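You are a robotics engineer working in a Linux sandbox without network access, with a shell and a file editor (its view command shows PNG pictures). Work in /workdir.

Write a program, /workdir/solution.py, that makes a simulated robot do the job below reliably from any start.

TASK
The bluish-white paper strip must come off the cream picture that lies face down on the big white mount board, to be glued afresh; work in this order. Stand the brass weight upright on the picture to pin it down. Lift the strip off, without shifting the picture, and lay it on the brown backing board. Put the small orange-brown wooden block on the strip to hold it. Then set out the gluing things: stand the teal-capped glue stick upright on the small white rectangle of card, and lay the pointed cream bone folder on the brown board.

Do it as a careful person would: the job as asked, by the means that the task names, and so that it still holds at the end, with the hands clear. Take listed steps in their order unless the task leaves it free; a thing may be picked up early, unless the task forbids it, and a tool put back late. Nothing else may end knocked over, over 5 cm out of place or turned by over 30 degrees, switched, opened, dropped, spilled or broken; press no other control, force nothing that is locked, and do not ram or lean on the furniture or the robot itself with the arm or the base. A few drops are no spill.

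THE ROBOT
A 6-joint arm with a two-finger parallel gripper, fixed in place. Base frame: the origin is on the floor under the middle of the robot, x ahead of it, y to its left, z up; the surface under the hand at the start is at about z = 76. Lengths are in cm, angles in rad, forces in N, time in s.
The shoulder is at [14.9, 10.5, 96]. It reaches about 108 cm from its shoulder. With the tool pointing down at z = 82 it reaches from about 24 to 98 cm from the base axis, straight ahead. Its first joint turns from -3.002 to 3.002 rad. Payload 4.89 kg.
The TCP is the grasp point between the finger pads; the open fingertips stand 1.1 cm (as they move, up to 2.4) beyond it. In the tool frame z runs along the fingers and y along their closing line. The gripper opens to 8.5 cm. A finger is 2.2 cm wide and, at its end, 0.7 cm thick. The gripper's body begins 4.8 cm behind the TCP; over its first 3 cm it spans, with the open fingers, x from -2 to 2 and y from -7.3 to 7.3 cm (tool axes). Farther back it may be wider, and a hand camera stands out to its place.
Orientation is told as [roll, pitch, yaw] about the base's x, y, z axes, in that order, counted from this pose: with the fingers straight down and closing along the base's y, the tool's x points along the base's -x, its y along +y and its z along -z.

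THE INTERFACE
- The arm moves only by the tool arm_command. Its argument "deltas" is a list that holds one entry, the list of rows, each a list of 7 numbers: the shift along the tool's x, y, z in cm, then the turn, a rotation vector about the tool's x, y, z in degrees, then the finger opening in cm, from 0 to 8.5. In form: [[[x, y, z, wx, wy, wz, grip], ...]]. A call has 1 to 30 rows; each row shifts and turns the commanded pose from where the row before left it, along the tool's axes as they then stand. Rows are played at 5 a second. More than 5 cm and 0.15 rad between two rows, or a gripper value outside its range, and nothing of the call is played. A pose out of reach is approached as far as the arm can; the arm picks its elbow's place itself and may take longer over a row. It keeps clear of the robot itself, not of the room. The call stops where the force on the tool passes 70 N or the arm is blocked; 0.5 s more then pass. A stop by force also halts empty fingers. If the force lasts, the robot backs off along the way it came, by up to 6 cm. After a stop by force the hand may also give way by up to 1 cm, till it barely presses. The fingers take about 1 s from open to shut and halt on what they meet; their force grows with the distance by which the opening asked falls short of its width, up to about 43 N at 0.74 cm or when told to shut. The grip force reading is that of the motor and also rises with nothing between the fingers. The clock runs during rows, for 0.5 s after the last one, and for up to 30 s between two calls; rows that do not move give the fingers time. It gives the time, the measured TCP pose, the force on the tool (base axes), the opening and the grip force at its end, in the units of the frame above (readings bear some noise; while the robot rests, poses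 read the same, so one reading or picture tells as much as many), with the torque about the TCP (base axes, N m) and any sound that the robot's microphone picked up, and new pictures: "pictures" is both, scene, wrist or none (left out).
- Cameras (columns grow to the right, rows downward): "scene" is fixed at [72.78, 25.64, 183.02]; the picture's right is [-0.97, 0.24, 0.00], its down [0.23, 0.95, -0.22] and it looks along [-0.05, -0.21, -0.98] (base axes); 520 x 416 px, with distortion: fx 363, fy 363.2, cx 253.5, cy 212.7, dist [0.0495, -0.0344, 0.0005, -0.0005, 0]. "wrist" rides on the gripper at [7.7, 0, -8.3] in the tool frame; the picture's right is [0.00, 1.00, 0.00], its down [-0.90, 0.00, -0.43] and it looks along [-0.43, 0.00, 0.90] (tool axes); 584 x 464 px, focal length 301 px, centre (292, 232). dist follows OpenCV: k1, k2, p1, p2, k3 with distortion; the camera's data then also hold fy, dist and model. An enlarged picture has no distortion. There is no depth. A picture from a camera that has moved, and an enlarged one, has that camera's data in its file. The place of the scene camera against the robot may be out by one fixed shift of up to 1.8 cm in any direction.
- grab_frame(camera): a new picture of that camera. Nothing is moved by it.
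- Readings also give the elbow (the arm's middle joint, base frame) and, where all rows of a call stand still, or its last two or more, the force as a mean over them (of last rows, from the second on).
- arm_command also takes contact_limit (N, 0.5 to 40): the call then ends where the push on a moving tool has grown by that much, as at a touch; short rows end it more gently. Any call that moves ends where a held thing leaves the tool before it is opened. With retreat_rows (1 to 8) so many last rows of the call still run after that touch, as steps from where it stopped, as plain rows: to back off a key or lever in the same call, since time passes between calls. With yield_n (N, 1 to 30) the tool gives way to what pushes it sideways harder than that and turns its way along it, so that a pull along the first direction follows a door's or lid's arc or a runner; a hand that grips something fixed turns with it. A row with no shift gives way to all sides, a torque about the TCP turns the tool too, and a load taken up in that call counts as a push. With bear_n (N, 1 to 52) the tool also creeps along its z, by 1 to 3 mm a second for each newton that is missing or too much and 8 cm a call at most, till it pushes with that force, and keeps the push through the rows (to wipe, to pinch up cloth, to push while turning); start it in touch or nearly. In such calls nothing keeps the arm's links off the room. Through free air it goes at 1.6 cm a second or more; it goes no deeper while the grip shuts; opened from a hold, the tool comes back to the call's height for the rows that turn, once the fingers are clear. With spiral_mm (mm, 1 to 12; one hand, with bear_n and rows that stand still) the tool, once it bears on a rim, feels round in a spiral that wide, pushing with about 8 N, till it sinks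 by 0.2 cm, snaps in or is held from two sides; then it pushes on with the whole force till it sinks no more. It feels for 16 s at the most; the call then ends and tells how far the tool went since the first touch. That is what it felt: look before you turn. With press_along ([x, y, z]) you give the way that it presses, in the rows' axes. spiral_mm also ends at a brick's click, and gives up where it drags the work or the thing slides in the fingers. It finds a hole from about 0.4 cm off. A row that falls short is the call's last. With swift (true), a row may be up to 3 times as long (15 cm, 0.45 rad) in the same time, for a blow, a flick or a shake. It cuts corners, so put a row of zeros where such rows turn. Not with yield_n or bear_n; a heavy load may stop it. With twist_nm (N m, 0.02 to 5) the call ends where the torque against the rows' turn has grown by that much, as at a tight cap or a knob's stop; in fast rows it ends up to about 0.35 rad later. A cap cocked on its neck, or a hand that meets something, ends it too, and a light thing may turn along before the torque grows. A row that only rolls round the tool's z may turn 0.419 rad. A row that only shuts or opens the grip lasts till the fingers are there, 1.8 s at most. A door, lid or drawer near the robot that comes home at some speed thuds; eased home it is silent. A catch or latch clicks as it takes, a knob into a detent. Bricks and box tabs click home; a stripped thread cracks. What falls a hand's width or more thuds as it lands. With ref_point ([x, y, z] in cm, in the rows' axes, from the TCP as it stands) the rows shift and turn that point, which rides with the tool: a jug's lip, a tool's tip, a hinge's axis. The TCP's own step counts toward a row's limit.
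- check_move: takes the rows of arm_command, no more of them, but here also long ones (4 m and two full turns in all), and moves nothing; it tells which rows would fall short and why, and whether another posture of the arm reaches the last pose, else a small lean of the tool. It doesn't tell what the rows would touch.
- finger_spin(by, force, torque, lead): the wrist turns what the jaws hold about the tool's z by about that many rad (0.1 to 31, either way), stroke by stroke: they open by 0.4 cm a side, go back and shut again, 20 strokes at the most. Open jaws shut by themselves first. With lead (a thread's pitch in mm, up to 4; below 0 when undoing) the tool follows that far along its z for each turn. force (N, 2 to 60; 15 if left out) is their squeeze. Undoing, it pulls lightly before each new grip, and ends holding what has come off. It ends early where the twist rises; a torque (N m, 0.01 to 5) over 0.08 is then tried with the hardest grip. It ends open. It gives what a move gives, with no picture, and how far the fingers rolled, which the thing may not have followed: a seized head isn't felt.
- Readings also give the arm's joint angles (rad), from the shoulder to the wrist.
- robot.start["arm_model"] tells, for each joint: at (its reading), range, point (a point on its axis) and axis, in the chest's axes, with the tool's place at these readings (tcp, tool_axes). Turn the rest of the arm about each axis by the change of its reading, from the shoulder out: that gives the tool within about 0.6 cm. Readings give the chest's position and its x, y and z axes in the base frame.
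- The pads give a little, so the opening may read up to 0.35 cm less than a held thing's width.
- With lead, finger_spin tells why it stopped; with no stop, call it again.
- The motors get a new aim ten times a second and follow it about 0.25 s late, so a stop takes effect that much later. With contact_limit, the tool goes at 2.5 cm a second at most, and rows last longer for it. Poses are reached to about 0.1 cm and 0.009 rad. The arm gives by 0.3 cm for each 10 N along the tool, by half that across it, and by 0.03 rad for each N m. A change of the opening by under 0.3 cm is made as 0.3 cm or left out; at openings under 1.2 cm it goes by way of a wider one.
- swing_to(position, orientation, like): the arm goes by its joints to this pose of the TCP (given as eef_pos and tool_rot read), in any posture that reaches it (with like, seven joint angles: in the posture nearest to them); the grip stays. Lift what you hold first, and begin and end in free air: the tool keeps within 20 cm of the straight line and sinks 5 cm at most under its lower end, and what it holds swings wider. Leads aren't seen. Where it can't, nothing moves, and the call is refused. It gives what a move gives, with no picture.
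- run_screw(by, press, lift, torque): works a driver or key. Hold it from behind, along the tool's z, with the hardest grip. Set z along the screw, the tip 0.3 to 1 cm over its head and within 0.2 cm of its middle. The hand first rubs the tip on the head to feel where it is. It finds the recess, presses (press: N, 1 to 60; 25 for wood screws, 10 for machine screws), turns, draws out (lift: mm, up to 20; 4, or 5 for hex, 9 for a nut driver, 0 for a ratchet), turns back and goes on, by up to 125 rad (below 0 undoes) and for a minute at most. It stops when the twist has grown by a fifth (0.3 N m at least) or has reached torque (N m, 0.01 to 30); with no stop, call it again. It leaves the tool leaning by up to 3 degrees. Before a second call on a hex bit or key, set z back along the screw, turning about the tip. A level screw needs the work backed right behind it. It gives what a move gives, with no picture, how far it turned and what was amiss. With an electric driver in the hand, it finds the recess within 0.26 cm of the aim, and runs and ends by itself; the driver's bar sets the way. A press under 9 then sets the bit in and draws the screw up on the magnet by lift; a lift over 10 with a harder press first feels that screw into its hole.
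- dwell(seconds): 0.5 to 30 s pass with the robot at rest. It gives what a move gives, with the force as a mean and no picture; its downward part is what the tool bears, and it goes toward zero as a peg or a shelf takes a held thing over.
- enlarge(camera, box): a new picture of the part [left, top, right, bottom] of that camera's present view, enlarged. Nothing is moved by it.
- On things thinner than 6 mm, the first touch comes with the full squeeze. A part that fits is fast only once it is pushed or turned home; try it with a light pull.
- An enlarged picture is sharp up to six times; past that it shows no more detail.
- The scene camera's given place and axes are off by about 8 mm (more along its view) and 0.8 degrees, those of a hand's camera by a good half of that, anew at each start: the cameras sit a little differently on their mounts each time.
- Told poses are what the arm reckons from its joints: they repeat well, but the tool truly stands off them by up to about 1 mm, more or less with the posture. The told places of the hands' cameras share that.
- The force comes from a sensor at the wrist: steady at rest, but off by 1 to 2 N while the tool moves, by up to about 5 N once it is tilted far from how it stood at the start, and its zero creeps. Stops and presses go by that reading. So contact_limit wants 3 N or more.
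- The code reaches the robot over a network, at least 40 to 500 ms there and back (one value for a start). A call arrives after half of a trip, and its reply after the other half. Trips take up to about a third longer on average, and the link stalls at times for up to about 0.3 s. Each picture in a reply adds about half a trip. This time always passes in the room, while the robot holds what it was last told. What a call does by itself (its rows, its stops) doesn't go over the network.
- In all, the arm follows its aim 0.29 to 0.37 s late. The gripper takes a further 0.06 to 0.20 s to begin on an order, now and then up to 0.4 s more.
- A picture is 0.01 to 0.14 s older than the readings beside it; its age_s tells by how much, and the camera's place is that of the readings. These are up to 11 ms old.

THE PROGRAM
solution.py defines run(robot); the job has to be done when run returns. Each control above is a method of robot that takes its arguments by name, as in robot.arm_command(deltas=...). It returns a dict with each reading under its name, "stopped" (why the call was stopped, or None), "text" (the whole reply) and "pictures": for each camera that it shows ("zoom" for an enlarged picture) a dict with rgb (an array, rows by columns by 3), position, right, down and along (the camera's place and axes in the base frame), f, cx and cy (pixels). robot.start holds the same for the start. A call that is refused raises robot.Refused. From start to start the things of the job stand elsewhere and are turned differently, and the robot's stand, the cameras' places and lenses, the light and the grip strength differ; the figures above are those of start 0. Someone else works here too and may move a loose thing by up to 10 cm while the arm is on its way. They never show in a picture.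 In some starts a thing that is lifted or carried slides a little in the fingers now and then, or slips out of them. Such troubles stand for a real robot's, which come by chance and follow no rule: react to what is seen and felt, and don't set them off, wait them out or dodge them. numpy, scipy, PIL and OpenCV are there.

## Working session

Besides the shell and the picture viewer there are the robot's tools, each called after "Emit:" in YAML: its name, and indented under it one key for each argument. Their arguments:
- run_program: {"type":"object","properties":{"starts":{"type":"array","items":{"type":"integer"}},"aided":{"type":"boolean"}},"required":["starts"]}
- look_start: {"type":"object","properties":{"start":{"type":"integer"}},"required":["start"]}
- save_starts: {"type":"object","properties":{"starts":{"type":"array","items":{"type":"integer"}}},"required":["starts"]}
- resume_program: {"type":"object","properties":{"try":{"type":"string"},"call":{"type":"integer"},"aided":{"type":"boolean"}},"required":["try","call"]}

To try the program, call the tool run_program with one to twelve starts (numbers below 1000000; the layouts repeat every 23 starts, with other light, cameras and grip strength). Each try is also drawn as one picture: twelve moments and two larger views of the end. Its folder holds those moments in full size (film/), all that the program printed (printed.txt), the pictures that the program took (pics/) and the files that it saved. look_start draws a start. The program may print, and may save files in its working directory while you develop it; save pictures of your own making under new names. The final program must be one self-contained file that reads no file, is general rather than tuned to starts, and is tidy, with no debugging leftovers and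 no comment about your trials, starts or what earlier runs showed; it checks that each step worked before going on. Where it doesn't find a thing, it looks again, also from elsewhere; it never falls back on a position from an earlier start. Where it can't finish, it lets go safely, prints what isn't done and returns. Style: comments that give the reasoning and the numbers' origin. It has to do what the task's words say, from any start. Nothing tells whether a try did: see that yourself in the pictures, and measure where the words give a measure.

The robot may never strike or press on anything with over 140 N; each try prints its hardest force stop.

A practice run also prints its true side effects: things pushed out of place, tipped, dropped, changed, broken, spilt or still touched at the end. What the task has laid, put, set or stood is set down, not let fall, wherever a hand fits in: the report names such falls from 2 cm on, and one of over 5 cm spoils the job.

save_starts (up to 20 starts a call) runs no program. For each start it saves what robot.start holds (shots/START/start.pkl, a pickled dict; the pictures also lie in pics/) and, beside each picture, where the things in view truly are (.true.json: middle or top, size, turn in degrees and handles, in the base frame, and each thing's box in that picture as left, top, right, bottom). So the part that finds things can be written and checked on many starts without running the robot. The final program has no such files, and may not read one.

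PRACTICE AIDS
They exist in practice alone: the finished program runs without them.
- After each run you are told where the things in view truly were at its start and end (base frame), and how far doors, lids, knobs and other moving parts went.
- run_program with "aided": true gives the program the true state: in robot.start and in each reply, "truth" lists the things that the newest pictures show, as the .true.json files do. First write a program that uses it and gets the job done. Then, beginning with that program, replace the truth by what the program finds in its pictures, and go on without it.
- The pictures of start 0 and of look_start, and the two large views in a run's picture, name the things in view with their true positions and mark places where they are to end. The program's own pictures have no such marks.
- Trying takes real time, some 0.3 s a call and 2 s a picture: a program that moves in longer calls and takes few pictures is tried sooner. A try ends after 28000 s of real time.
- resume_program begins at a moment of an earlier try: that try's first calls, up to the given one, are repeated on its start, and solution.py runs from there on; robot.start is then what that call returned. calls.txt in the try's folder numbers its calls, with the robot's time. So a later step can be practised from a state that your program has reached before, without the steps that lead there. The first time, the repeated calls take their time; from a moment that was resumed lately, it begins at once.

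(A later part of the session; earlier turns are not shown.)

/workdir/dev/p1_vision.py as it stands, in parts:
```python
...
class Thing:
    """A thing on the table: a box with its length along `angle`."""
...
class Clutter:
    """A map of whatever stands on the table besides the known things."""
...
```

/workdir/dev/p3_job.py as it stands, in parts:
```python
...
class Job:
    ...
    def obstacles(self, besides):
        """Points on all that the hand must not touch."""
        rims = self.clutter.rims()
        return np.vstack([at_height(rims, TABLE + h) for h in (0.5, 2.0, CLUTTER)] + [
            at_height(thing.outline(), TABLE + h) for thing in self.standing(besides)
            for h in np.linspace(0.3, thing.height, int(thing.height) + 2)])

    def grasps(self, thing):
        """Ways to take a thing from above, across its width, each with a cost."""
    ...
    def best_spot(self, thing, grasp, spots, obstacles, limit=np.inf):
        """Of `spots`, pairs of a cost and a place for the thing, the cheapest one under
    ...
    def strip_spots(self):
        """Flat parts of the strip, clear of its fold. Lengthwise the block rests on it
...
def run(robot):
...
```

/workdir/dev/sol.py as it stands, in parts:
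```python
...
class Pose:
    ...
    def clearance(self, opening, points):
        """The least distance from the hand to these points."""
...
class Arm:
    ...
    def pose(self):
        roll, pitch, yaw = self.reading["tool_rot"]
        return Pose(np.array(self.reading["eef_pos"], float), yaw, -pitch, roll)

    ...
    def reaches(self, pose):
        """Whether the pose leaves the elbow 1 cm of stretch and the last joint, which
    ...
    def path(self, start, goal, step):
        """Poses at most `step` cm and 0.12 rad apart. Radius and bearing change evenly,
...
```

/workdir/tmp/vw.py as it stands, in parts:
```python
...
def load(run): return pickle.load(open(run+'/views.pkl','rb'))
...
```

```bash
cd /workdir && awk '/^stand_glue/{f=1} f' runs/026_start13/log.txt | cut -c1-230 | head -90
```

```text
stand_glue
   #79 t187 n21 [62.05, -39.15, 101.24] [0.0, 0.0, -0.6] F [0.3, 0.1, 0.3] w 8.53 gf 0.0   
  view 21 card True card(61.8,-39.1) e0.09|folder(69.6,-33.9) e0.15
   #81 t191 n12 [63.64, -2.3, 100.87] [-0.01, 0.0, -0.04] F [0.4, -0.5, -0.2] w 8.53 gf 0.1   
  view 22 glue True glue(63.6,-2.1) e0.07
  grasp [63.57, -2.09, 84.38] yaw 0.00 lean 0.00 cost 0.00 room 3.3
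   #83 t193 n2 [63.62, -2.06, 95.53] [0.0, 0.0, 0.0] F [0.2, -0.1, 0.2] w 8.53 gf 0.1   
  view 23 glue True glue(63.6,-2.1) e0.11
pick  
   #85 t196 n1 [63.61, -2.05, 95.54] [0.0, 0.0, 0.0] F [0.1, -0.2, 0.3] w 4.33 gf 0.2   
   #86 t199 n13 [63.63, -2.07, 88.99] [0.0, 0.0, 0.0] F [0.1, 0.0, 0.8] w 4.33 gf 0.1 {'contact_limit': 6}  
  view 24 gone? glue False 
   #88 t203 n10 [63.63, -2.06, 84.37] [0.0, 0.0, 0.0] F [0.5, 0.2, 0.5] w 4.33 gf 0.0 {'contact_limit': 6}  
  view 25 gone? glue False 
   #90 t206 n6 [63.63, -2.06, 84.39] [0.0, 0.0, 0.0] F [0.3, 0.2, 0.8] w 2.48 gf 17.6   
carry  card 
  route 22 h 2 2 2 2 2 2 2 2 2 2 2 2 2 2 2 2 2 2 2 2 2 2
      T glue stick [61.1, -38.7, 80.9] 150.0 tilt 0
      T mount board offcut [60.0, -48.5, 76.1] -1.0 tilt 0
      T aluminium ruler [68.4, -58.1, 76.4] 103.0 tilt 0
      T eraser [80.9, -55.0, 76.9] 43.0 tilt 0
   #91 t212 n24 [61.63, -39.05, 86.05] [-0.01, -0.0, -0.52] F [0.6, 0.8, -0.6] w 2.44 gf 16.9   
  view 26 card True card(60.1,-48.4) e0.15
  route 6 h 2 2 2 2 2 2
      T glue stick [59.5, -48.0, 80.9] 150.0 tilt 1
      T mount board offcut [60.2, -57.7, 76.1] 11.0 tilt 0
      T aluminium ruler [70.4, -64.9, 76.4] 121.0 tilt 0
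      T eraser [81.3, -57.9, 76.9] 61.0 tilt 0
      T opened tape roll [83.3, -62.6, 77.5] 95.0 tilt 0
   #93 t214 n6 [60.11, -48.38, 86.02] [0.0, 0.0, -0.53] F [0.0, 1.4, 0.8] w 2.44 gf 17.0   
  view 27 card True card(60.2,-57.7) e0.05
  route 10 h 2 2 2 2 2 2 2 2 2 2
      T glue stick [59.8, -57.1, 80.9] 120.0 tilt 2
      T mount board offcut [63.0, -66.2, 76.1] 26.0 tilt 0
      T aluminium ruler [74.6, -70.1, 76.4] 141.0 tilt 0
      T eraser [82.5, -59.8, 76.9] 81.0 tilt 0
      T opened tape roll [84.8, -65.0, 77.5] 89.0 tilt 0
   #95 t218 n10 [60.17, -57.75, 86.02] [0.0, 0.0, -1.05] F [-1.2, 0.9, 2.8] w 2.44 gf 16.9   
      T opened tape roll [84.8, -65.1, 77.5] 90.0 tilt 1
  view 28 card False 
      T opened tape roll [84.8, -65.1, 77.5] 89.0 tilt 0
   #97 t220 n1 [60.22, -57.73, 86.02] [0.0, -0.0, -1.05] F [-0.1, 0.2, 1.1] w 2.44 gf 16.8 {'contact_limit': 6} stopped in row 1: the force on the tool changed by 
let_go 
      T glue stick [59.8, -56.9, 80.8] 120.0 tilt 0
   #98 t223 n6 [60.23, -57.75, 86.02] [0.0, 0.0, -1.05] F [-0.2, 0.0, -0.5] w 2.83 gf 0.1   
   #99 t224 n2 [60.23, -57.75, 86.02] [0.0, 0.0, -1.05] F [0.0, 0.1, -0.3] w 4.37 gf 0.0   
   #100 t226 n2 [60.21, -57.7, 90.49] [0.0, 0.0, -1.05] F [0.3, 0.1, -0.3] w 4.37 gf 0.0   
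   #101 t227 n4 [60.22, -57.71, 100.96] [0.0, -0.0, -0.81] F [-0.1, 0.0, -0.2] w 8.53 gf 0.1   
  view 29 card True card(63.0,-66.2) e0.03|glue(59.8,-56.9) e0.03
   #103 t229 n2 [60.56, -63.37, 101.03] [0.0, -0.15, -0.86] F [-0.4, 0.2, -0.2] w 8.53 gf 0.0   
  view 30 card True card(63.0,-66.2) e0.05|glue(59.8,-56.9) e0.05
  grasp [59.84, -56.92, 84.38] yaw 5.50 lean 0.00 cost 0.00 room 10.0
   #105 t232 n3 [59.84, -56.9, 95.43] [0.0, -0.01, -0.79] F [0.4, -0.2, 0.2] w 8.53 gf 0.1   
  view 31 glue True card(63.0,-66.2) e0.02|glue(59.8,-56.9) e0.05
pick  
   #107 t234 n1 [59.81, -56.91, 95.42] [0.0, -0.0, -0.79] F [0.0, -0.2, 0.3] w 4.33 gf 0.1   
   #108 t237 n13 [59.78, -56.85, 89.11] [0.0, -0.0, -0.78] F [-0.1, 0.4, 0.0] w 4.33 gf 0.1 {'contact_limit': 6}  
  view 32 gone? glue False 
   #110 t241 n10 [59.73, -56.81, 84.42] [-0.0, 0.01, -0.78] F [-0.2, -0.3, 0.7] w 4.33 gf 0.0 {'contact_limit': 6}  
  view 33 gone? glue False 
      T glue stick [59.8, -56.9, 80.9] 120.0 tilt 1
   #112 t244 n6 [59.72, -56.82, 84.43] [-0.0, 0.01, -0.79] F [-0.1, -0.5, 0.4] w 2.48 gf 16.1   
carry  card 
  route 7 h 2 2 2 2 2 2 2
      T glue stick [63.2, -66.3, 82.5] 120.0 tilt 1
   #113 t247 n9 [63.03, -66.16, 86.05] [0.0, 0.0, -0.78] F [-0.1, 0.5, -0.1] w 2.48 gf 16.1   
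  view 34 card True card(63.0,-66.2) e0.04
      T glue stick [63.2, -66.3, 82.0] 120.0 tilt 1
   #115 t248 n1 [63.09, -66.24, 85.61] [-0.0, 0.0, -0.78] F [0.1, 0.3, -0.2] w 2.48 gf 15.6 {'contact_limit': 6}  
      T glue stick [63.2, -66.3, 81.0] 120.0 tilt 1
   #116 t252 n30 [63.09, -66.24, 84.55] [0.0, 0.0, -0.78] F [0.1, 0.3, 0.4] w 2.48 gf 15.7 {'contact_limit': 3} stopped in row 14: the force on the tool changed b 
let_go 
      T glue stick [63.2, -66.4, 81.0] 120.0 tilt 0
   #117 t255 n6 [63.09, -66.24, 84.55] [0.0, 0.0, -0.78] F [0.0, 0.4, 0.3] w 2.88 gf 0.1   
   #118 t256 n2 [63.09, -66.24, 84.55] [0.0, 0.0, -0.78] F [-0.1, 0.4, 0.2] w 4.28 gf 0.0   
   #119 t258 n2 [63.09, -66.22, 90.49] [-0.0, -0.0, -0.78] F [-0.2, 0.1, -0.3] w 4.28 gf 0.1   
   #120 t260 n4 [60.52, -63.34, 100.99] [0.0, -0.15, -0.86] F [-0.7, -0.1, 0.2] w 8.53 gf 0.1   
  view 35 card True card(63.0,-66.2) e0.05|glue(63.2,-66.3) e0.12
lay_folder
   #122 t266 n26 [89.37, 15.91, 101.07] [0.0, -0.15, 0.18] F [-0.5, 0.2, 1.0] w 8.53 gf 0.0   
  view 36 board True block(91.6,24.0) e0.30|board(92.9,16.7) e0.11|strip(93.3,17.8) e0.26
   #124 t272 n17 [69.78, -34.08, 100.93] [0.0, -0.01, -0.49] F [0.1, 0.0, 0.3] w 8.53 gf 0.1   
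  view 37 folder True folder(69.7,-33.9) e0.16
  grasp [69.65, -33.95, 78.54] yaw 4.71 lean 0.00 cost 0.00 room 9.9
   #126 t276 n10 [69.67, -33.9, 90.5] [-0.0, 0.0, -1.56] F [0.5, -0.3, -0.1] w 8.53 gf 0.1   
  view 38 folder True folder(69.6,-34.0) e0.12
pick  
   #128 t279 n1 [69.69, -33.91, 90.54] [-0.0, 0.0, -1.56] F [0.6, 0.2, 0.2] w 3.99 gf 0.0   
   #129 t282 n14 [69.71, -33.95, 84.0] [-0.0, -0.0, -1.57] F [0.2, 0.3, 0.5] w 3.99 gf 0.1 {'contact_limit': 6}  
   #130 t285 n8 [69.57, -33.91, 79.95] [0.0, 0.0, -1.57] F [0.0, 0.2, 0.5] w 3.99 gf 0.0 {'contact_limit': 6}  
```

```bash
cd /workdir && cat dev/p1_vision.py
```

```text
"""Take the paper strip off the picture and set out the gluing things.

The fixed camera tells roughly where things are; the hand camera, calibrated on the
mount board, measures each thing just before it is gripped and checks it once it is
set down. Things are carried low, so that one which slips hardly falls, and are set
down by touch. Lengths are in cm, angles in rad, forces in N.
"""
from dataclasses import dataclass, replace
from functools import cached_property
from itertools import product

import cv2
import numpy as np
from scipy.optimize import least_squares
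from scipy.spatial.transform import Rotation

TABLE = 76.0  # height of the table top, from the task's description

# Length, width and height of the things, as measured. "mount" is the white mount
# board, "board" the brown backing board, "card" the small white rectangle.
SIZE = {
    "mount": (36.5, 23.4, 0.1),
    "board": (36.5, 23.4, 0.3),
    "card": (17.0, 8.0, 0.1),
    "strip": (29.7, 4.7, 0.2),
    "weight": (5.0, 5.0, 4.4),
    "block": (7.5, 2.0, 1.4),
    "glue": (2.5, 2.5, 9.7),
    "folder": (15.1, 2.2, 0.6),
}
FLAT = ("mount", "board", "card", "strip")
DISC_HEIGHT = 2.0  # the weight is a disc this high with a knob on it
CAP_LENGTH = 3.6  # the teal part of the glue stick
CLUTTER = 3.4  # height taken for all that has no name here; that of the picture frame
# A thing in plain view scores 0.8 to 1 in agreement(); look-alikes stay under these.
LEAST_SCORE = {"mount": 0.55, "board": 0.55, "card": 0.62, "strip": 0.55,
               "weight": 0.5, "block": 0.55, "folder": 0.65}


# ---------------------------------------------------------------- geometry

def unit(angle):
    return np.array([np.cos(angle), np.sin(angle)])


def wrap(angle, period=2 * np.pi):
    return (angle + period / 2) % period - period / 2


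def ramp(value, zero_at, one_at):
    """A soft threshold, rising or falling from 0 to 1 between the two values."""
    return np.clip((value - zero_at) / (one_at - zero_at), 0.0, 1.0)


def at_height(xy, z):
    return np.concatenate([xy, np.full(xy.shape[:-1] + (1,), z)], axis=-1)


def grid(centre, radius, step):
    """A square of table points; x runs along the rows' index, y along the columns'."""
    ticks = np.arange(-round(radius / step), round(radius / step) + 1) * step
    return centre + np.stack(np.meshgrid(ticks, ticks, indexing="ij"), axis=-1)


@dataclass
class Thing:
    """A thing on the table: a box with its length along `angle`."""
    name: str
    xy: np.ndarray
    angle: float
    length: float
    width: float
    height: float

    @classmethod
    def at(cls, name, xy, angle=0.0):
        return cls(name, np.array(xy, float), angle, *SIZE[name])

    @property
    def axes(self):
        return np.array([unit(self.angle), unit(self.angle + np.pi / 2)])

    @property
    def half(self):
        return np.array([self.length, self.width]) / 2

    @property
    def is_round(self):
        return self.length == self.width

    def world(self, local):
        return self.xy + np.asarray(local) @ self.axes

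    def local(self, xy):
        return (np.asarray(xy) - self.xy) @ self.axes.T

    def depth(self, xy):
        """How far points lie inside the footprint; below 0 they are outside."""
        local = np.abs(self.local(xy))
        if self.is_round:
            return self.width / 2 - np.linalg.norm(local, axis=-1)
        return (self.half - local).min(axis=-1)

    def outline(self, grow=0.0):
        """Points round the footprint, at most about 1 cm apart."""
        a, b = self.half + grow
        if self.is_round:
            return self.xy + a * unit(np.linspace(0, 2 * np.pi, 16, endpoint=False)).T
        ends = np.array([(a, b), (-a, b), (-a, -b), (a, -b), (a, b)])
        return self.world(np.vstack([np.linspace(p, q, int(np.abs(q - p).max()) + 2)
                                     for p, q in zip(ends, ends[1:])]))

    def solid(self, grow=0.0):
        """Points whose hull is the space that the thing takes up."""
        outline = self.outline(grow)
        return np.vstack([at_height(outline, TABLE), at_height(outline, TABLE + self.height + grow)])

    def lies_like(self, other):
        """Whether two sightings differ by no more than errors of measuring."""
        return (self.height == other.height and np.linalg.norm(self.xy - other.xy) < 1.5
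                and (self.is_round or abs(wrap(self.angle - other.angle, np.pi)) < 0.2))


# ---------------------------------------------------------------- pictures

def local_mean(values, mask, default, reach):
    """The mean of the masked pixels within `reach` px, or `default` far from any."""
    box = (2 * int(reach / 2) + 1,) * 2
    total, weight = (cv2.blur(cv2.blur(m.astype(np.float32), box), box) for m in (mask * values, mask))
    return (total + 0.02 * default) / (weight + 0.02)


class View:
    """A picture, its camera, and how much each pixel looks like each material."""

    def __init__(self, picture, fix, blockers=(), table_colour=None):
        """`fix` corrects the camera's told pose. `blockers` are sets of points whose
        hulls (the hand, a held thing) hide the table. `table_colour`, from a wide view
        of the same camera, helps out where little of the table shows."""
        self.picture = picture
        self.matrix = np.array([[picture["f"], 0, picture["cx"]],
                                [0, picture.get("fy", picture["f"]), picture["cy"]], [0, 0, 1.0]])
        self.dist = np.array(picture.get("dist", np.zeros(5)), float)
        self.correct(fix)
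        self.hidden = self.covered(blockers, margin=14)  # px; about the camera's mounting error
        self._classify(table_colour)

    def correct(self, fix):
        """Shift (first three numbers) and turn the told camera along its own axes."""
        told = np.column_stack([self.picture[k] for k in ("right", "down", "along")])
        self.position = np.array(self.picture["position"]) + told @ fix[:3]
        self.axes = told @ Rotation.from_rotvec(fix[3:]).as_matrix()

    def pixels(self, points):
        """Where points appear; those beside or behind the camera land far outside."""
        seen = (points - self.position) @ self.axes
        x, y = (np.clip(seen[..., i] / np.maximum(seen[..., 2], 0.5), -8, 8) for i in (0, 1))
        k1, k2, p1, p2, k3 = self.dist
        r = np.minimum(x * x + y * y, 1.2)  # the lens model only holds within the picture
        gain = 1 + r * (k1 + r * (k2 + r * k3))
        x, y = (x * gain + 2 * p1 * x * y + p2 * (r + 2 * x * x),
                y * gain + 2 * p2 * x * y + p1 * (r + 2 * y * y))
        return np.stack([x, y], axis=-1) * np.diag(self.matrix)[:2] + self.matrix[:2, 2]

    def ground(self, pixels, z):
        """Where the rays through these pixels meet the level plane at height z."""
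        flat = cv2.undistortPoints(np.reshape(pixels, (-1, 1, 2)).astype(float), self.matrix, self.dist)
        rays = at_height(flat[:, 0], 1.0) @ self.axes.T
        return self.position[:2] + rays[:, :2] * (z - self.position[2]) / rays[:, 2:]

    def covered(self, hulls, margin):
        """Mask of the pixels covered by the hulls of these sets of points."""
        mask = np.zeros(self.picture["rgb"].shape[:2], np.uint8)
        for points in hulls:
            hull = cv2.convexHull(np.round(self.pixels(points)).astype(np.int32))
            cv2.fillConvexPoly(mask, hull, 1)
        return cv2.dilate(mask, np.ones((2 * margin + 1,) * 2, np.uint8)) > 0

    def sample(self, field, xy, z):
        """A field's values over a 2-D array of table points; NaN where they aren't seen."""
        uv = self.pixels(at_height(xy, z)).astype(np.float32)
        field = np.where(self.hidden, np.nan, field).astype(np.float32)
        return cv2.remap(field, uv, None, cv2.INTER_LINEAR, borderValue=float("nan"))

    def tint(self, channel):
        """The logarithm of red (0) or blue (2) over green, which shadows leave alone."""
        return cv2.GaussianBlur(np.log(self.rgb[..., channel] / self.rgb[..., 1]), (0, 0), 1.1)

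    def _classify(self, colour):
        """Exposure and colour cast vary, so the dark grey table is the reference for both.
        Against it paper is 3 to 4 times as bright, and the hues (degrees) are: wooden
        floor 25, block 30, brown board 35, brass 40 to 55, pencil 150, teal cap 185."""
        raw = cv2.GaussianBlur(self.picture["rgb"].astype(np.float32), (0, 0), 0.8) + 1
        bright = raw.mean(axis=2)
        raw_sat = np.ptp(raw, axis=2) / raw.max(axis=2)
        grey = ~self.hidden & (raw_sat < 0.35)
        prior = np.empty((0, 3)) if colour is None else np.tile(colour, (bright.size // 25, 1))
        usual = np.percentile(bright[grey], 8) if colour is None else colour.mean()
        for _ in range(3):  # climb from the table's darkest parts to its median
            table = np.vstack([raw[grey & (bright < 1.7 * usual)], prior])
            usual = np.median(table.mean(axis=1))
        cast = np.median(table / table.mean(axis=1, keepdims=True), axis=0)
        self.table_colour = usual * cast
        self.rgb = (raw / cast).astype(np.float32)
        hue, sat, value = cv2.split(cv2.cvtColor(self.rgb, cv2.COLOR_RGB2HSV))
        level = np.full_like(bright, usual)
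        for _ in range(4):  # follow the table into pools of light, but not over an edge
            level = local_mean(bright, grey & (sat < 0.2) & (bright < np.minimum(1.45 * level, 190)), usual, 40)

        paper = np.minimum(3.4 * level, 255.0)  # in a bright picture paper is clipped at 255
        light = ramp(bright, level + 0.25 * (paper - level), level + 0.65 * (paper - level))
        vivid = ramp(sat, 0.24, 0.36) * ramp(value, 0.7 * level, 1.1 * level)
        self.hue = hue
        self.overexposed = cv2.blur(raw[..., 1], (5, 5)) > 254
        self.white = light * ramp(np.minimum(sat, raw_sat), 0.32, 0.22)  # clipped paper has no cast
        self.table = (1 - light) * (1 - vivid)
        self.warm = vivid * ramp(hue, 12, 18) * ramp(hue, 75, 65)
        self.brown = self.warm * ramp(hue, 29, 32) * ramp(hue, 43, 39) * ramp(sat, 0.33, 0.41)
        self.orange = self.warm * ramp(hue, 42, 37) * ramp(sat, 0.36, 0.44)
        self.brass = self.warm * ramp(hue, 33, 37)
        self.teal = (ramp(sat, 0.24, 0.36) * ramp(value, 0.3 * level, 0.5 * level)  # dark in the hand's shadow
                     * ramp(hue, 165, 172) * ramp(hue, 198, 193))


def stencil(thing, xy):
    """Which of these points lie on the thing, and which in a narrow ring round it."""
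    depth = thing.depth(xy)
    return depth > 0, (depth < -0.15) & (depth > -0.15 - np.clip(thing.width / 4, 0.9, 1.6))


def spacing(thing):
    """A grid step that resolves the thing, and a radius that holds it and its ring."""
    return float(np.clip(thing.width / 12, 0.3, 0.8)), np.linalg.norm(thing.half) + 1.8


def agreement(view, thing, fields, z):
    """How well the first of `fields` fills the thing's footprint and the second rings it:
    the score over the seen parts (-1 to 1), and the share that is seen."""
    step, extent = spacing(thing)
    points = grid(thing.xy, extent, step)
    values = [view.sample(field, points, z)[part] for field, part in zip(fields, stencil(thing, points))]
    share = min(np.isfinite(v).mean() for v in values)
    return (sum(np.nanmean(v) for v in values) - 1 if share else -1.0), share


def match(view, like, fields, z, radius):
    """The pose within `radius` of `like` that agrees best with the two fields.
    Unseen parts count as neutral."""
    step, extent = spacing(like)
    points = grid(like.xy, radius + extent, step)
    votes = [np.nan_to_num(2 * view.sample(field, points, z) - 1) for field in fields]
    distance = np.linalg.norm(points - like.xy, axis=-1)
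    bias = np.where(distance <= radius, -0.03 * distance / radius, -9.0)  # breaks ties
    best, best_total = None, -np.inf
    # Between two angles tried, the thing's ends move by about two cells.
    turns = 1 if like.is_round else int(np.pi * like.length / (4 * step))
    for angle in like.angle + wrap(np.arange(turns) * np.pi / turns, np.pi):
        kernels = stencil(replace(like, angle=angle), grid(like.xy, extent, step))
        total = bias + sum(cv2.filter2D(v, -1, (k / k.sum()).astype(np.float32))
                           for v, k in zip(votes, kernels))
        cell = np.unravel_index(np.argmax(total), total.shape)
        if total[cell] > best_total:
            best, best_total = replace(like, xy=points[cell], angle=angle), total[cell]
    return best


def edge_points(view, thing, field, z, reach):
    """Where `field` falls off within `reach` of the thing's outline.
    Returns the points and, for each, the outward normal in the thing's own axes."""
    if thing.is_round:
        normals = unit(np.linspace(0, 2 * np.pi, 48, endpoint=False)).T
        feet = normals * thing.width / 2
    else:
        feet, normals = [], []
        for normal in np.array([(1.0, 0), (-1, 0), (0, 1), (0, -1)]):
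            side = np.abs(normal[::-1]) * thing.half
            for share in np.linspace(-0.85, 0.85, int(np.clip(3 * side.max(), 5, 30))):
                feet.append(normal * thing.half + share * side)
                normals.append(normal)
        feet, normals = np.array(feet), np.array(normals)
    offsets = np.linspace(-reach, reach, 41)
    profiles = view.sample(field, thing.world(feet[:, None] + offsets[:, None] * normals[:, None]), z)
    # Across a clean step from 1 to 0, the profile's mean tells where the step is.
    clean = (np.isfinite(profiles).all(axis=1) & (profiles[:, :4].mean(axis=1) > 0.7)
             & (profiles[:, -4:].mean(axis=1) < 0.3))
    shifts = (2 * profiles[clean].mean(axis=1) - 1) * reach
    return thing.world(feet[clean] + shifts[:, None] * normals[clean]), normals[clean]


def edge_errors(thing, points, normals, grow):
    """How far edge points lie outside the outline, grown by `grow` along each own axis."""
    half = thing.half + grow
    expected = half.mean() if thing.is_round else np.abs(normals) @ half
    return (thing.local(points) * normals).sum(axis=1) - expected


def refine(view, thing, field, z):
    """Fit a matched thing to its edges. Its size may give a little, since side faces
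    and blur widen its image."""
    for reach in (min(1.5, 0.4 * thing.width), min(0.8, 0.3 * thing.width)):
        points, normals = edge_points(view, thing, field, z, reach)
        if len(points) < 8:
            break

        def moved(q, start=thing):
            return replace(start, xy=start.xy + q[:2], angle=start.angle + q[2] * (not start.is_round))

        def errors(q):
            return np.r_[edge_errors(moved(q), points, normals, q[3:]), 0.03 * q[:3], 0.3 * q[3:]]

        thing = moved(least_squares(errors, np.zeros(5), loss="soft_l1", f_scale=0.05).x)
    return thing


def calibrate(views, mounts, shift_error, turn_error, known=None):
    """The correction to a camera's told pose under which its views of the mount board
    agree with each other and with the board's size (and its `known` pose, if given).
    `mounts` is the board as found in each view. Returns the correction and the board."""
    z = TABLE + SIZE["mount"][2]
    first = known or mounts[0]
    edges = []
    for view, mount in zip(views, mounts):
        mount = replace(mount, angle=first.angle + wrap(mount.angle - first.angle, np.pi))
        points, normals = edge_points(view, mount, view.white, z, 0.8)
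        edges.append((view.pixels(at_height(points, z)), normals))
    spread = np.r_[[shift_error] * 3, [turn_error] * 3, [1e-3 if known else 10.0] * 3, 0.05, 0.05]

    def board(q):
        return replace(first, xy=first.xy + q[6:8], angle=first.angle + q[8])

    def errors(q):
        parts = [q / spread]
        for view, (pixels, normals) in zip(views, edges):
            view.correct(q[:6])
            parts.append(edge_errors(board(q), view.ground(pixels, z), normals, q[9:]) / 0.1)
        return np.concatenate(parts)

    q = least_squares(errors, np.zeros(11), x_scale=np.minimum(spread, 1), loss="soft_l1").x
    errors(q)  # leaves the views corrected
    return q[:6], board(q)


def strip_field(view, mount):
    """The strip reflects 4 % less red and green than the picture, so it is bluer than its
    surroundings; less so in a bright picture, and not at all where green is overexposed.
    Shadows are bluer too, but lack red only, hence both tints are summed.
    The mount board's rim is left out, and off that board the strip is simply white."""
    off_mount = ~view.covered([mount.solid(0.5)], 0)
    inner = view.covered([at_height(mount.outline(-1.5), TABLE)], 0)
    paper = inner & ~view.hidden & (view.white > 0.9)
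    if paper.sum() < 500:
        return view.white * off_mount
    tint = cv2.GaussianBlur(view.tint(2) + view.tint(0), (0, 0), 1.5)
    usual = np.median(tint[paper])
    reach = 1.2 * SIZE["strip"][1] * view.matrix[0, 0] / (view.position[2] - TABLE)
    level = local_mean(tint, paper & (np.abs(tint - usual) < 0.1), usual, reach)
    bluer = np.where(view.overexposed, np.nan, ramp(tint - level, -0.002, 0.006))
    return view.white * np.where(inner, bluer, off_mount)


def against(view, field, grounds, ground_field, tint, difference):
    """`field`, but over the look-alike `grounds` only where `tint` stands out from
    theirs by about `difference`."""
    over = view.covered([ground.solid(0.4) for ground in grounds], 1)
    sample = over & ~view.hidden & (ground_field > 0.9)
    if sample.sum() < 200:
        return field
    return field * np.where(over, ramp(tint - np.median(tint[sample]), 0.35 * difference, 0.75 * difference), 1)


def look_of(view, thing, known):
    """The fields expected on and round a thing, and the height at which its outline
    shows. `known` holds the things found before, which tell look-alikes apart."""
    board = [known[name] for name in ("board",) if name in known]
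    papers = [known[name] for name in ("mount", "card", "strip") if name in known]
    if thing.name == "strip":
        inside = strip_field(view, known["mount"])
    elif thing.name == "block":  # 10 % redder than the brown board
        inside = against(view, view.orange, board, view.warm, view.tint(0), 0.1)
    elif thing.name == "weight":  # 7 degrees yellower than it
        inside = against(view, view.brass, board, view.warm, view.hue, 7.0)
    elif thing.name == "folder":  # 9 % less blue than paper
        inside = against(view, view.white, papers, view.white, view.tint(2), -0.09)
    else:
        inside = view.brown if thing.name == "board" else view.white
    # A ring of table rules out the mat in the picture frame and paper on the floor.
    outside = view.table if thing.name in ("mount", "card") else 1 - np.nan_to_num(inside)
    return (inside, outside), TABLE + (thing.height if thing.name in FLAT else min(thing.height, 3.2) / 2)


def lying_glue(view, pixels, last_xy):
    """The glue stick lying on its side, from its cap's pixels; `angle` points to the cap."""
    width, _, length = SIZE["glue"]
    z = TABLE + width / 2
    cap = view.ground(pixels, z)
    middle = cap.mean(axis=0)
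    axis = np.linalg.svd(cap - middle, full_matrices=False)[2][0]

    def stick(angle):
        return Thing("glue", middle - (length - CAP_LENGTH) / 2 * unit(angle), angle, length, width, width)

    def merit(angle):
        """The body is white with table beside it. Where paper lies all round, the cap's
        own shape and the place from which the stick fell have to decide."""
        score, _ = agreement(view, stick(angle), (np.maximum(view.white, view.teal), 1 - view.white), z)
        away = np.sign(unit(angle) @ (middle - last_xy))
        return score + 0.3 * abs(unit(angle) @ axis) + 0.04 * away

    return stick(max(np.radians(np.arange(0, 360, 3)), key=merit))


def find_glue(view, like, radius):
    """The glue stick, by its teal cap. The cap's top is always well lit, so a standing
    stick is placed by that top's far edge. A cap that looks too narrow for that height
    is farther away: the stick lies. Only a close camera can tell this."""
    count, labels = cv2.connectedComponents(((view.teal > 0.5) & ~view.hidden).astype(np.uint8))
    rim = cv2.dilate(np.pad(view.hidden[1:-1, 1:-1], 1, constant_values=True).astype(np.uint8), None) > 0
    areas = np.bincount(labels.ravel())
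    for label in sorted(range(1, count), key=lambda k: -areas[k]):
        if areas[label] < 12 or rim[labels == label].any():
            continue
        pixels = np.argwhere(labels == label)[:, ::-1]
        cap = view.ground(pixels, TABLE + SIZE["glue"][2])
        sides = cv2.minAreaRect(cap.astype(np.float32))[1]
        if not (0.9 < min(sides) < 3.4 and max(sides) < 9):
            continue
        if min(sides) < 2.0 and view.position[2] < TABLE + 40:
            glue = lying_glue(view, pixels, like.xy)
        else:
            x, y = cap.mean(axis=0) - view.position[:2]
            ray = Thing.at("glue", view.position[:2], np.arctan2(y, x))
            along, across = ray.local(cap).T
            # The top's edge is rounded, so it shows 1.15 cm from the axis.
            glue = Thing.at("glue", ray.world((along.max() - 1.15, (across.min() + across.max()) / 2)))
        if np.linalg.norm(glue.xy - like.xy) < radius:
            return glue
    return None


def find(view, like, known, radius):
    """The thing within `radius` of the pose `like`, or None."""
    if like.name == "glue":
        return find_glue(view, like, radius)
    fields, z = look_of(view, like, known)
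    thing = match(view, like, fields, z, radius)
    (score, share), (old_score, old_share) = (agreement(view, t, fields, z) for t in (thing, like))
    # A glimpse can confirm a pose, but it takes about half of a thing to find a new one.
    if old_share > 0.2 and old_score > max(score - 0.03, 0.75):
        thing = like
    elif share < 0.45 or score < LEAST_SCORE[like.name]:
        return None
    return refine(view, thing, np.nan_to_num(fields[0]), z)


def is_gone(view, thing, known, radius):
    """Whether a close view, much of it hidden by the fingers, shows that the thing is no
    longer where it was."""
    if thing.name == "glue":
        if thing.is_round:
            cap = np.maximum(thing.solid(), (-np.inf, -np.inf, TABLE + thing.height - CAP_LENGTH))
        else:
            cap = replace(thing, xy=thing.world(((thing.length - CAP_LENGTH) / 2, 0)), length=CAP_LENGTH).solid()
        teal = view.teal[view.covered([cap], 0) & ~view.hidden]
        return teal.size > 100 and teal.mean() < 0.3
    fields, z = look_of(view, thing, known)
    score, share = agreement(view, thing, fields, z)
    elsewhere, _ = agreement(view, match(view, thing, fields, z, radius), fields, z)
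    # Glare can wash a thing's colour out; it then still differs from the table round it.
    contrast, _ = agreement(view, thing, (1 - view.table, view.table), z)
    return share > 0.15 and max(score, contrast) < max(0.35, elsewhere - 0.25)


class Clutter:
    """A map of whatever stands on the table besides the known things."""
    CELL = 0.4
    RADIUS = 80.0

    def __init__(self, centre):
        self.cells = grid(centre, self.RADIUS, self.CELL)
        self.taken = np.zeros(self.cells.shape[:2], np.uint8)
        self.seen = np.zeros(self.cells.shape[:2], bool)

    def note(self, view, things):
        """Slanting rays smear tall things out, so they only fill in what is still unknown."""
        explained = view.covered([thing.solid(0.8) for thing in things], 2)
        value = view.sample((1 - view.table) * ~explained, self.cells, TABLE)
        steep = np.linalg.norm(self.cells - view.position[:2], axis=-1) < 1.2 * (view.position[2] - TABLE)
        fresh = np.isfinite(value) & (steep | ~self.seen)
        self.taken[fresh] = value[fresh] > 0.6
        self.seen |= fresh

    @property
    def blobs(self):
        """The taken cells without specks and hairlines."""
        eroded = cv2.erode(self.taken, np.ones((2, 2), np.uint8), anchor=(0, 0))
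        return cv2.dilate(eroded, np.ones((2, 2), np.uint8), anchor=(1, 1))

    def rims(self):
        blobs = self.blobs
        return self.cells[blobs > cv2.erode(blobs, None)]

    def relief(self, things, margin):
        """A function that gives the height of the tallest thing within `margin` of table
        points. What has never been seen counts as taken."""
        top = CLUTTER * np.maximum(self.blobs, ~self.seen).astype(np.float32)
        for thing in things:
            top = np.maximum(top, np.float32(thing.height) * (thing.depth(self.cells) > 0))
        size = 2 * round(margin / self.CELL) + 1
        top = cv2.dilate(top, cv2.getStructuringElement(cv2.MORPH_ELLIPSE, (size, size)))

        def height(xy):
            i, j = np.clip(np.round((xy - self.cells[0, 0]) / self.CELL).astype(int), 0, len(top) - 1).T
            return top[i, j]
        return height
```

```bash
cd /workdir && cat tmp/vw.py; cat tmp/show.py; awk '/^put_block/{f=1} f' runs/026_start14/log.txt | cut -c1-200 | head -24; ls runs/026_start14
```

```text
import sys,pickle,glob; sys.path.insert(0,'/workdir/dev')
import numpy as np, cv2
from sol import *
N={'board':'brown backing board','card':'mount board offcut','weight':'brass paper weight','block':'pine offcut','glue':'glue stick','folder':'bone folder','mount':'white mount board','strip':"picture's paper strip"}
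def load(run): return pickle.load(open(run+'/views.pkl','rb'))
def mk(d,**k):
    v=View.__new__(View); p=d['picture']
    hid=np.unpackbits(d['hidden'])[:p['rgb'].shape[0]*p['rgb'].shape[1]].reshape(p['rgb'].shape[:2])>0
    v.covered=lambda *a,**kw: hid
    View.__init__(v,p,d['fix'],**k); del v.covered
    return v
def tru(d,name):
    t=d['truth'].get(N[name])
    if t is None: return None
    if 'own_corners' in t:
        c=np.array(t['own_corners'])[:,:2]; e=c[1]-c[0]
        return Thing.at(name,c.mean(0),np.arctan2(e[1],e[0]))
    return Thing.at(name,t['centre'][:2],np.radians(t['yaw']+90*(name=='card')))
import sys; sys.path.insert(0,'/workdir/tmp')
from vw import *
def known_of(d): return {n:Thing(**t) for n,t in d['known'].items()}
def panel(run,i,name):
    d=load(run)[i]; v=mk(d,table_colour=d['colour']); kn=known_of(d); th=kn.get(name) or tru(d,name)
    img=d['picture']['rgb'][...,::-1].copy()
    if name=='glue': f=v.teal; z=TABLE+th.height; txt='gone %s'%is_gone(v,th,kn,13)
    else:
        fields,z=look_of(v,th,kn); f=fields[0]; txt='%.2f %.2f'%agreement(v,th,fields,z)
    g=np.repeat((np.nan_to_num(f,nan=0.5)*255).astype(np.uint8)[...,None],3,2); g[v.hidden]=(g[v.hidden]*0.5+(0,60,0)).astype(np.uint8)
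    for im in (img,g):
        for p in v.pixels(at_height(th.outline(),z)): cv2.circle(im,tuple(np.round(p).astype(int)),2,(0,0,255),-1)
        t=tru(d,name)
        if t is not None:
            for p in v.pixels(at_height(t.outline(),z)): cv2.circle(im,tuple(np.round(p).astype(int)),1,(255,0,0),-1)
    cv2.putText(img,'%s v%d %s %s'%(run[-10:],i,name,txt),(5,20),0,0.6,(0,255,255),2)
    return np.hstack([img,g])
if __name__=='__main__':
    out=sys.argv[1]; ps=[]
    for a in sys.argv[2:]:
        r,i,n=a.split(':'); ps.append(panel('runs/'+r,int(i),n))
    if len(ps)>2:
        if len(ps)%2: ps.append(ps[0]*0)
        im=np.vstack([np.hstack(ps[k:k+2]) for k in range(0,len(ps),2)]); im=cv2.resize(im,None,fx=0.72,fy=0.72,interpolation=cv2.INTER_AREA)
    else: im=np.vstack(ps)
    cv2.imwrite(out,im)
put_block
   #55 t142 n12 [60.02, -5.7, 100.87] [0.0, -0.0, -0.11] F [0.2, 0.6, 0.2] w 8.47 gf 0.1   
  view 15 block True block(59.9,-5.9) e0.31
  no grasp
   #57 t146 n11 [59.91, -5.9, 100.98] [0.0, -0.0, 1.09] F [0.5, -0.3, 0.1] w 8.47 gf 0.0   
  view 16 block True block(59.9,-5.8) e0.29
  no grasp
   #59 t152 n21 [59.82, -5.8, 100.97] [-0.01, 0.0, -1.31] F [0.1, -0.3, -0.5] w 8.47 gf 0.1   
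  view 17 block True block(59.8,-5.8) e0.23
  no grasp
   #61 t158 n20 [59.83, -5.75, 100.96] [-0.01, 0.0, 1.1] F [0.2, 0.0, 0.5] w 8.47 gf 0.1   
  view 18 block True block(59.9,-5.8) e0.28
  no grasp
   #63 t164 n21 [59.87, -5.79, 100.97] [-0.0, 0.0, -1.32] F [0.6, 0.4, -0.1] w 8.47 gf 0.0   
  view 19 block True block(59.8,-5.9) e0.25
  no grasp
   #65 t170 n21 [59.84, -5.78, 100.95] [-0.0, -0.0, 1.1] F [0.3, 0.3, 0.8] w 8.47 gf 0.0   
  view 20 block True block(59.9,-5.8) e0.29
  no grasp
   #67 t177 n21 [59.83, -5.8, 100.97] [0.0, -0.0, -1.31] F [0.4, 0.4, 0.2] w 8.47 gf 0.0   
  view 21 block True block(59.8,-5.9) e0.25
abandon 
let_go 
   #69 t179 n2 [59.83, -5.8, 100.97] [0.0, -0.0, -1.31] F [0.1, 0.1, 0.1] w 8.47 gf 0.1   
calls.txt
film
film.png
log.txt
pics
printed.txt
solution.py
views.pkl
```

```bash
cd /workdir && cat >> tmp/vw.py <<'EOF'
def job_at(run,i):
    """A Job in the state that it had at view i (no robot)."""
    d=load(run)[i]; st=pickle.loads(d['state'])
    start=pickle.load(open('/workdir/shots/%d/start.pkl'%(int(run.split('start')[1])%23),'rb'))
    class R: pass
    r=R(); r.start=start
    j=Job(r)
    j.fix=st['fix']; j.table_colour=st['table_colour']; j.known={n:Thing(**t) for n,t in st['known'].items()}
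    j.held=st['held']; j.load=st['load']; j.set_down=st['set_down']; j.ridge=st['ridge'] and Thing(**st['ridge'])
    j.middle=d['middle']; j.clutter=Clutter(d['middle']); sh=j.clutter.taken.shape
    j.clutter.taken=np.unpackbits(d['taken'])[:sh[0]*sh[1]].reshape(sh); j.clutter.seen=np.unpackbits(d['seenmap'])[:sh[0]*sh[1]].reshape(sh)>0
    return j
EOF
cat > tmp/n1.py <<'EOF'
import sys; sys.path.insert(0,'/workdir/tmp')
from vw import *
j=job_at('runs/026_start14',21)
b=j.known['block']; print(b, j.known['strip'], j.ridge)
obs=j.obstacles('block'); spots=j.strip_spots()
for g in j.grasps(b):
    near=obs[np.linalg.norm(obs[:,:2]-g.pose.p[:2],axis=1)<20]
    print(np.round(g.pose.p,1),'yaw %.2f lean %.2f'%(g.pose.yaw,g.pose.lean),'reach',j.arm.reaches(g.pose),'room %.2f'%g.pose.clearance(g.opening,near),'dest',j.best_spot(b,g,spots,obs)[0])
EOF
python3 tmp/n1.py; python3 tmp/show.py tmp/a.png 026_start14:15:block 026_start14:14:strip
```

```text
Thing(name='block', xy=array([59.88789667, -5.75786779]), angle=np.float64(0.007650720402867276), length=7.5, width=2.0, height=1.4) Thing(name='strip', xy=array([94.35384581, 16.12811446]), angle=np.float64(7.555922473327122), length=28.5, width=4.7, height=0.2) Thing(name='ridge', xy=array([94.02, 14.9 ]), angle=np.float64(7.572140155823447), length=4.0, width=4.7, height=1.8)
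[59.9 -5.8 78.6] yaw 0.01 lean 0.00 reach True room 0.04 dest 1.0349144192511481
[59.6 -5.8 78.7] yaw 0.01 lean 0.17 reach True room 0.04 dest 0.7585173845903754
[60.2 -5.8 78.7] yaw 0.01 lean -0.17 reach True room 0.04 dest 0.9698011461275833
[59.2 -5.8 78.8] yaw 0.01 lean 0.35 reach True room 0.05 dest 0.7592708809151176
[60.6 -5.8 78.8] yaw 0.01 lean -0.35 reach True room 0.04 dest 0.9690476498028406
[60.8 -5.8 78.6] yaw 0.01 lean 0.00 reach True room 0.04 dest 1.0330009221748364
[60.5 -5.8 78.7] yaw 0.01 lean 0.17 reach True room 0.04 dest 0.7568415745779689
[61.1 -5.7 78.7] yaw 0.01 lean -0.17 reach True room 0.03 dest 0.9681087876266936
[60.1 -5.8 78.8] yaw 0.01 lean 0.35 reach True room 0.04 dest 0.7575876835990109
[61.5 -5.7 78.8] yaw 0.01 lean -0.35 reach True room 0.03 dest 0.9673479026542962
[59.  -5.8 78.6] yaw 0.01 lean 0.00 reach True room 0.05 dest 1.0368433572074942
[58.7 -5.8 78.7] yaw 0.01 lean 0.17 reach True room 0.05 dest 0.7602097430912651
[59.3 -5.8 78.7] yaw 0.01 lean -0.17 reach True room 0.05 dest 0.9714769561399899
[58.3 -5.8 78.8] yaw 0.01 lean 0.35 reach True room 0.05 dest 0.7609706280636623
[59.7 -5.8 78.8] yaw 0.01 lean -0.35 reach True room 0.04 dest 0.9707308471189482
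[61.8 -5.7 78.6] yaw 0.01 lean 0.00 reach True room 0.03 dest 1.0819973015330584
[61.4 -5.7 78.7] yaw 0.01 lean 0.17 reach True room 0.03 dest 1.0826955669679634
[62.1 -5.7 78.7] yaw 0.01 lean -0.17 reach True room 0.03 dest 1.017208926154432
[61.  -5.7 78.8] yaw 0.01 lean 0.35 reach True room 0.03 dest 0.7557828891767002
[62.5 -5.7 78.8] yaw 0.01 lean -0.35 reach True room 0.02 dest 1.0673953413143478
[58.  -5.8 78.6] yaw 0.01 lean 0.00 reach True room 0.06 dest 1.0389502606809584
[57.7 -5.8 78.7] yaw 0.01 lean 0.17 reach True room 0.06 dest 0.8111096045635269
[58.3 -5.8 78.7] yaw 0.01 lean -0.17 reach True room 0.05 dest 1.038233654388983
[57.3 -5.8 78.8] yaw 0.01 lean 0.35 reach True room 0.06 dest 0.8609231894036111
[58.7 -5.8 78.8] yaw 0.01 lean -0.35 reach True room 0.05 dest 0.9725356415412588
[59.9 -5.8 78.6] yaw 3.15 lean 0.00 reach True room 0.04 dest 1.0349144192511481
[60.2 -5.8 78.7] yaw 3.15 lean 0.17 reach False room 0.04 dest 0.7585173845903754
[59.6 -5.8 78.7] yaw 3.15 lean -0.17 reach True room 0.04 dest 0.9698011461275833
[60.6 -5.8 78.8] yaw 3.15 lean 0.35 reach False room 0.04 dest 0.7592708809151184
[59.2 -5.8 78.8] yaw 3.15 lean -0.35 reach True room 0.05 dest 0.9690476498028406
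[60.8 -5.8 78.6] yaw 3.15 lean 0.00 reach True room 0.04 dest 1.0368433572074942
[61.1 -5.7 78.7] yaw 3.15 lean 0.17 reach False room 0.03 dest 0.7602097430912651
[60.5 -5.8 78.7] yaw 3.15 lean -0.17 reach True room 0.04 dest 0.9714769561399899
[61.5 -5.7 78.8] yaw 3.15 lean 0.35 reach False room 0.03 dest 0.7609706280636623
[60.1 -5.8 78.8] yaw 3.15 lean -0.35 reach True room 0.04 dest 0.9707308471189482
[59.  -5.8 78.6] yaw 3.15 lean 0.00 reach True room 0.05 dest 1.0330009221748364
[59.3 -5.8 78.7] yaw 3.15 lean 0.17 reach True room 0.05 dest 0.7568415745779689
[58.7 -5.8 78.7] yaw 3.15 lean -0.17 reach True room 0.05 dest 0.9681087876266936
[59.7 -5.8 78.8] yaw 3.15 lean 0.35 reach False room 0.04 dest 0.7575876835990109
[58.3 -5.8 78.8] yaw 3.15 lean -0.35 reach True room 0.05 dest 0.9673479026542962
[61.8 -5.7 78.6] yaw 3.15 lean 0.00 reach True room 0.03 dest 1.038950260680958
[62.1 -5.7 78.7] yaw 3.15 lean 0.17 reach False room 0.03 dest 0.8111096045635272
[61.4 -5.7 78.7] yaw 3.15 lean -0.17 reach True room 0.03 dest 1.038233654388983
[62.5 -5.7 78.8] yaw 3.15 lean 0.35 reach False room 0.02 dest 0.8609231894036107
[61.  -5.7 78.8] yaw 3.15 lean -0.35 reach True room 0.03 dest 0.9725356415412588
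[58.  -5.8 78.6] yaw 3.15 lean 0.00 reach True room 0.06 dest 1.0819973015330584
[58.3 -5.8 78.7] yaw 3.15 lean 0.17 reach True room 0.05 dest 1.0826955669679628
[57.7 -5.8 78.7] yaw 3.15 lean -0.17 reach True room 0.06 dest 1.017208926154432
[58.7 -5.8 78.8] yaw 3.15 lean 0.35 reach False room 0.05 dest 0.7557828891766996
[57.3 -5.8 78.8] yaw 3.15 lean -0.35 reach True room 0.06 dest 1.0673953413143478
```

View /workdir/tmp/a.png

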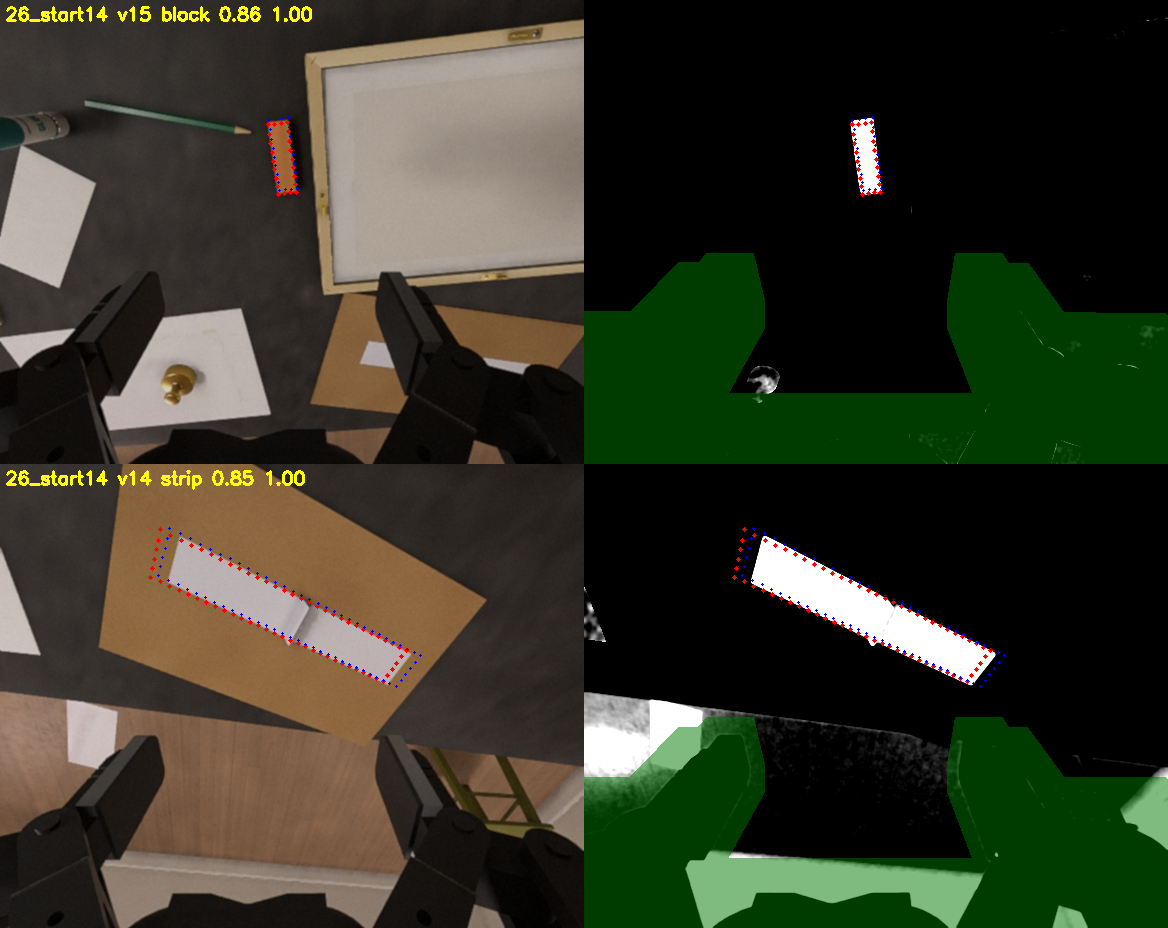

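```bash
cd /workdir && for s in 9 66 11 14; do echo == $s; grep -B3 -A2 'picture moved' runs/026_start$s/log.txt | cut -c1-170; done; python3 - <<'EOF'
import sys; sys.path.insert(0,'/workdir/tmp')
from vw import *
for s in (9,66,10,11,12,13,14,15):
    V=load('runs/026_start%d'%s); out=[];last=None
    for i,d in enumerate(V):
        t=d['truth'].get('watercolour picture')
        if t:
            c=np.array(t['own_corners'])[:,:2]; e=c[1]-c[0]; a=np.degrees(np.arctan2(e[1],e[0]))
            k=(round(a,1),)+tuple(np.round(c.mean(0),2))
            if k!=last: out.append((i,d['held'],)+tuple(map(float,k))); last=k
    print(s,out)
EOF
```

```text
== 9
  view 13 gone? strip False [0.95, 0.43]
   #47 t95 n22 [85.79, -22.68, 78.5] [-0.01, 0.0, 0.08] F [-0.3, -0.2, 0.9] w 4.2 gf 0.8 {'contact_limit': 3} stopped in row 15: the force on the tool changed b 
   #48 t97 n4 [85.8, -22.69, 78.48] [-0.0, 0.0, 0.08] F [-1.6, -0.2, 5.2] w 4.2 gf 0.5 {'bear_n': 5}  
      picture moved [[101.7, -35.6, 76.2], [83.4, -8.5, 76.2]]
      T strip [85.8, -22.7, 76.3] [[89.1, -35.7, 76.2], [82.4, -9.7, 76.2]] top 77.9 0.96
   #49 t107 n11 [85.82, -22.67, 78.64] [-0.01, -0.0, 0.08] F [-0.4, 0.2, 4.7] w 0.15 gf 7.3 {'bear_n': 5}  
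== 66
  view 15 gone? strip False [0.84, 0.37]
   #57 t97 n22 [80.66, -27.58, 78.49] [0.0, 0.0, 0.07] F [-0.1, 0.2, 1.3] w 4.25 gf 0.1 {'contact_limit': 3} stopped in row 15: the force on the tool changed b 
   #58 t98 n4 [80.67, -27.58, 78.48] [0.0, 0.0, 0.07] F [-1.3, 0.8, 6.6] w 4.25 gf 0.6 {'bear_n': 5}  
      picture moved [[96.5, -40.7, 76.2], [78.6, -13.4, 76.2]]
      T strip [80.8, -27.5, 76.3] [[84.0, -40.5, 76.2], [77.5, -14.5, 76.3]] top 77.8 0.96
   #59 t106 n11 [80.73, -27.53, 78.67] [-0.0, 0.0, 0.07] F [-0.6, 0.8, 4.2] w 0.16 gf 6.3 {'bear_n': 5}  
== 11
  view 12 gone? strip False [0.9, 0.39]
   #39 t91 n22 [80.59, -27.38, 78.56] [0.0, -0.0, 0.07] F [-0.1, -0.7, 0.2] w 4.2 gf 0.0 {'contact_limit': 3} stopped in row 13: the force on the tool changed b 
   #40 t92 n4 [80.6, -27.38, 78.55] [0.0, -0.0, 0.07] F [-1.1, -0.1, 5.4] w 4.2 gf 0.3 {'bear_n': 5}  
      picture moved [[96.7, -40.6, 76.2], [78.4, -13.5, 76.2]]
      T strip [80.7, -27.7, 76.3] [[84.0, -40.3, 76.2], [77.4, -15.2, 76.4]] top 77.9 0.94
   #41 t102 n11 [80.65, -27.31, 78.72] [-0.0, -0.0, 0.07] F [-0.8, 1.0, 5.2] w 0.15 gf 9.9 {'bear_n': 5}  
== 14
  view 12 gone? strip False [0.92, 0.44]
   #39 t92 n22 [85.85, -32.68, 78.54] [-0.0, 0.0, 0.08] F [0.4, 0.2, 1.1] w 4.2 gf 0.1 {'contact_limit': 3} stopped in row 14: the force on the tool changed b 
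   #40 t94 n4 [85.85, -32.69, 78.53] [-0.0, 0.0, 0.08] F [-0.7, 0.8, 5.7] w 4.2 gf 0.5 {'bear_n': 5}  
      picture moved [[101.5, -45.8, 76.2], [83.7, -18.3, 76.2]]
      T strip [85.8, -32.5, 76.3] [[89.3, -45.5, 76.2], [82.4, -19.6, 76.3]] top 77.8 0.96
   #41 t104 n11 [85.94, -32.63, 78.73] [-0.0, -0.01, 0.08] F [0.3, -0.3, 6.0] w 0.15 gf 6.5 {'bear_n': 5}  
9 [(0, None, 92.2, 92.55, -22.05), (14, 'strip', 93.6, 92.52, -22.08)]
66 [(0, None, 92.2, 87.55, -27.02), (10, None, 92.2, 87.55, -27.05), (16, 'strip', 93.0, 87.58, -27.05)]
10 [(0, None, 92.2, 87.55, -27.02), (9, None, 91.8, 87.55, -27.0), (13, 'strip', 92.2, 87.55, -27.05)]
11 [(0, None, 92.2, 87.55, -27.05), (13, 'strip', 93.7, 87.52, -27.1)]
12 [(0, None, 92.2, 92.55, -22.05)]
13 [(0, None, 92.2, 87.55, -27.02), (13, 'strip', 92.0, 87.52, -27.02)]
14 [(0, None, 92.2, 92.55, -32.02), (13, 'strip', 92.6, 92.55, -32.02)]
15 [(0, None, 2.2, 37.95, 47.45), (13, 'strip', 1.8, 37.95, 47.45)]
```

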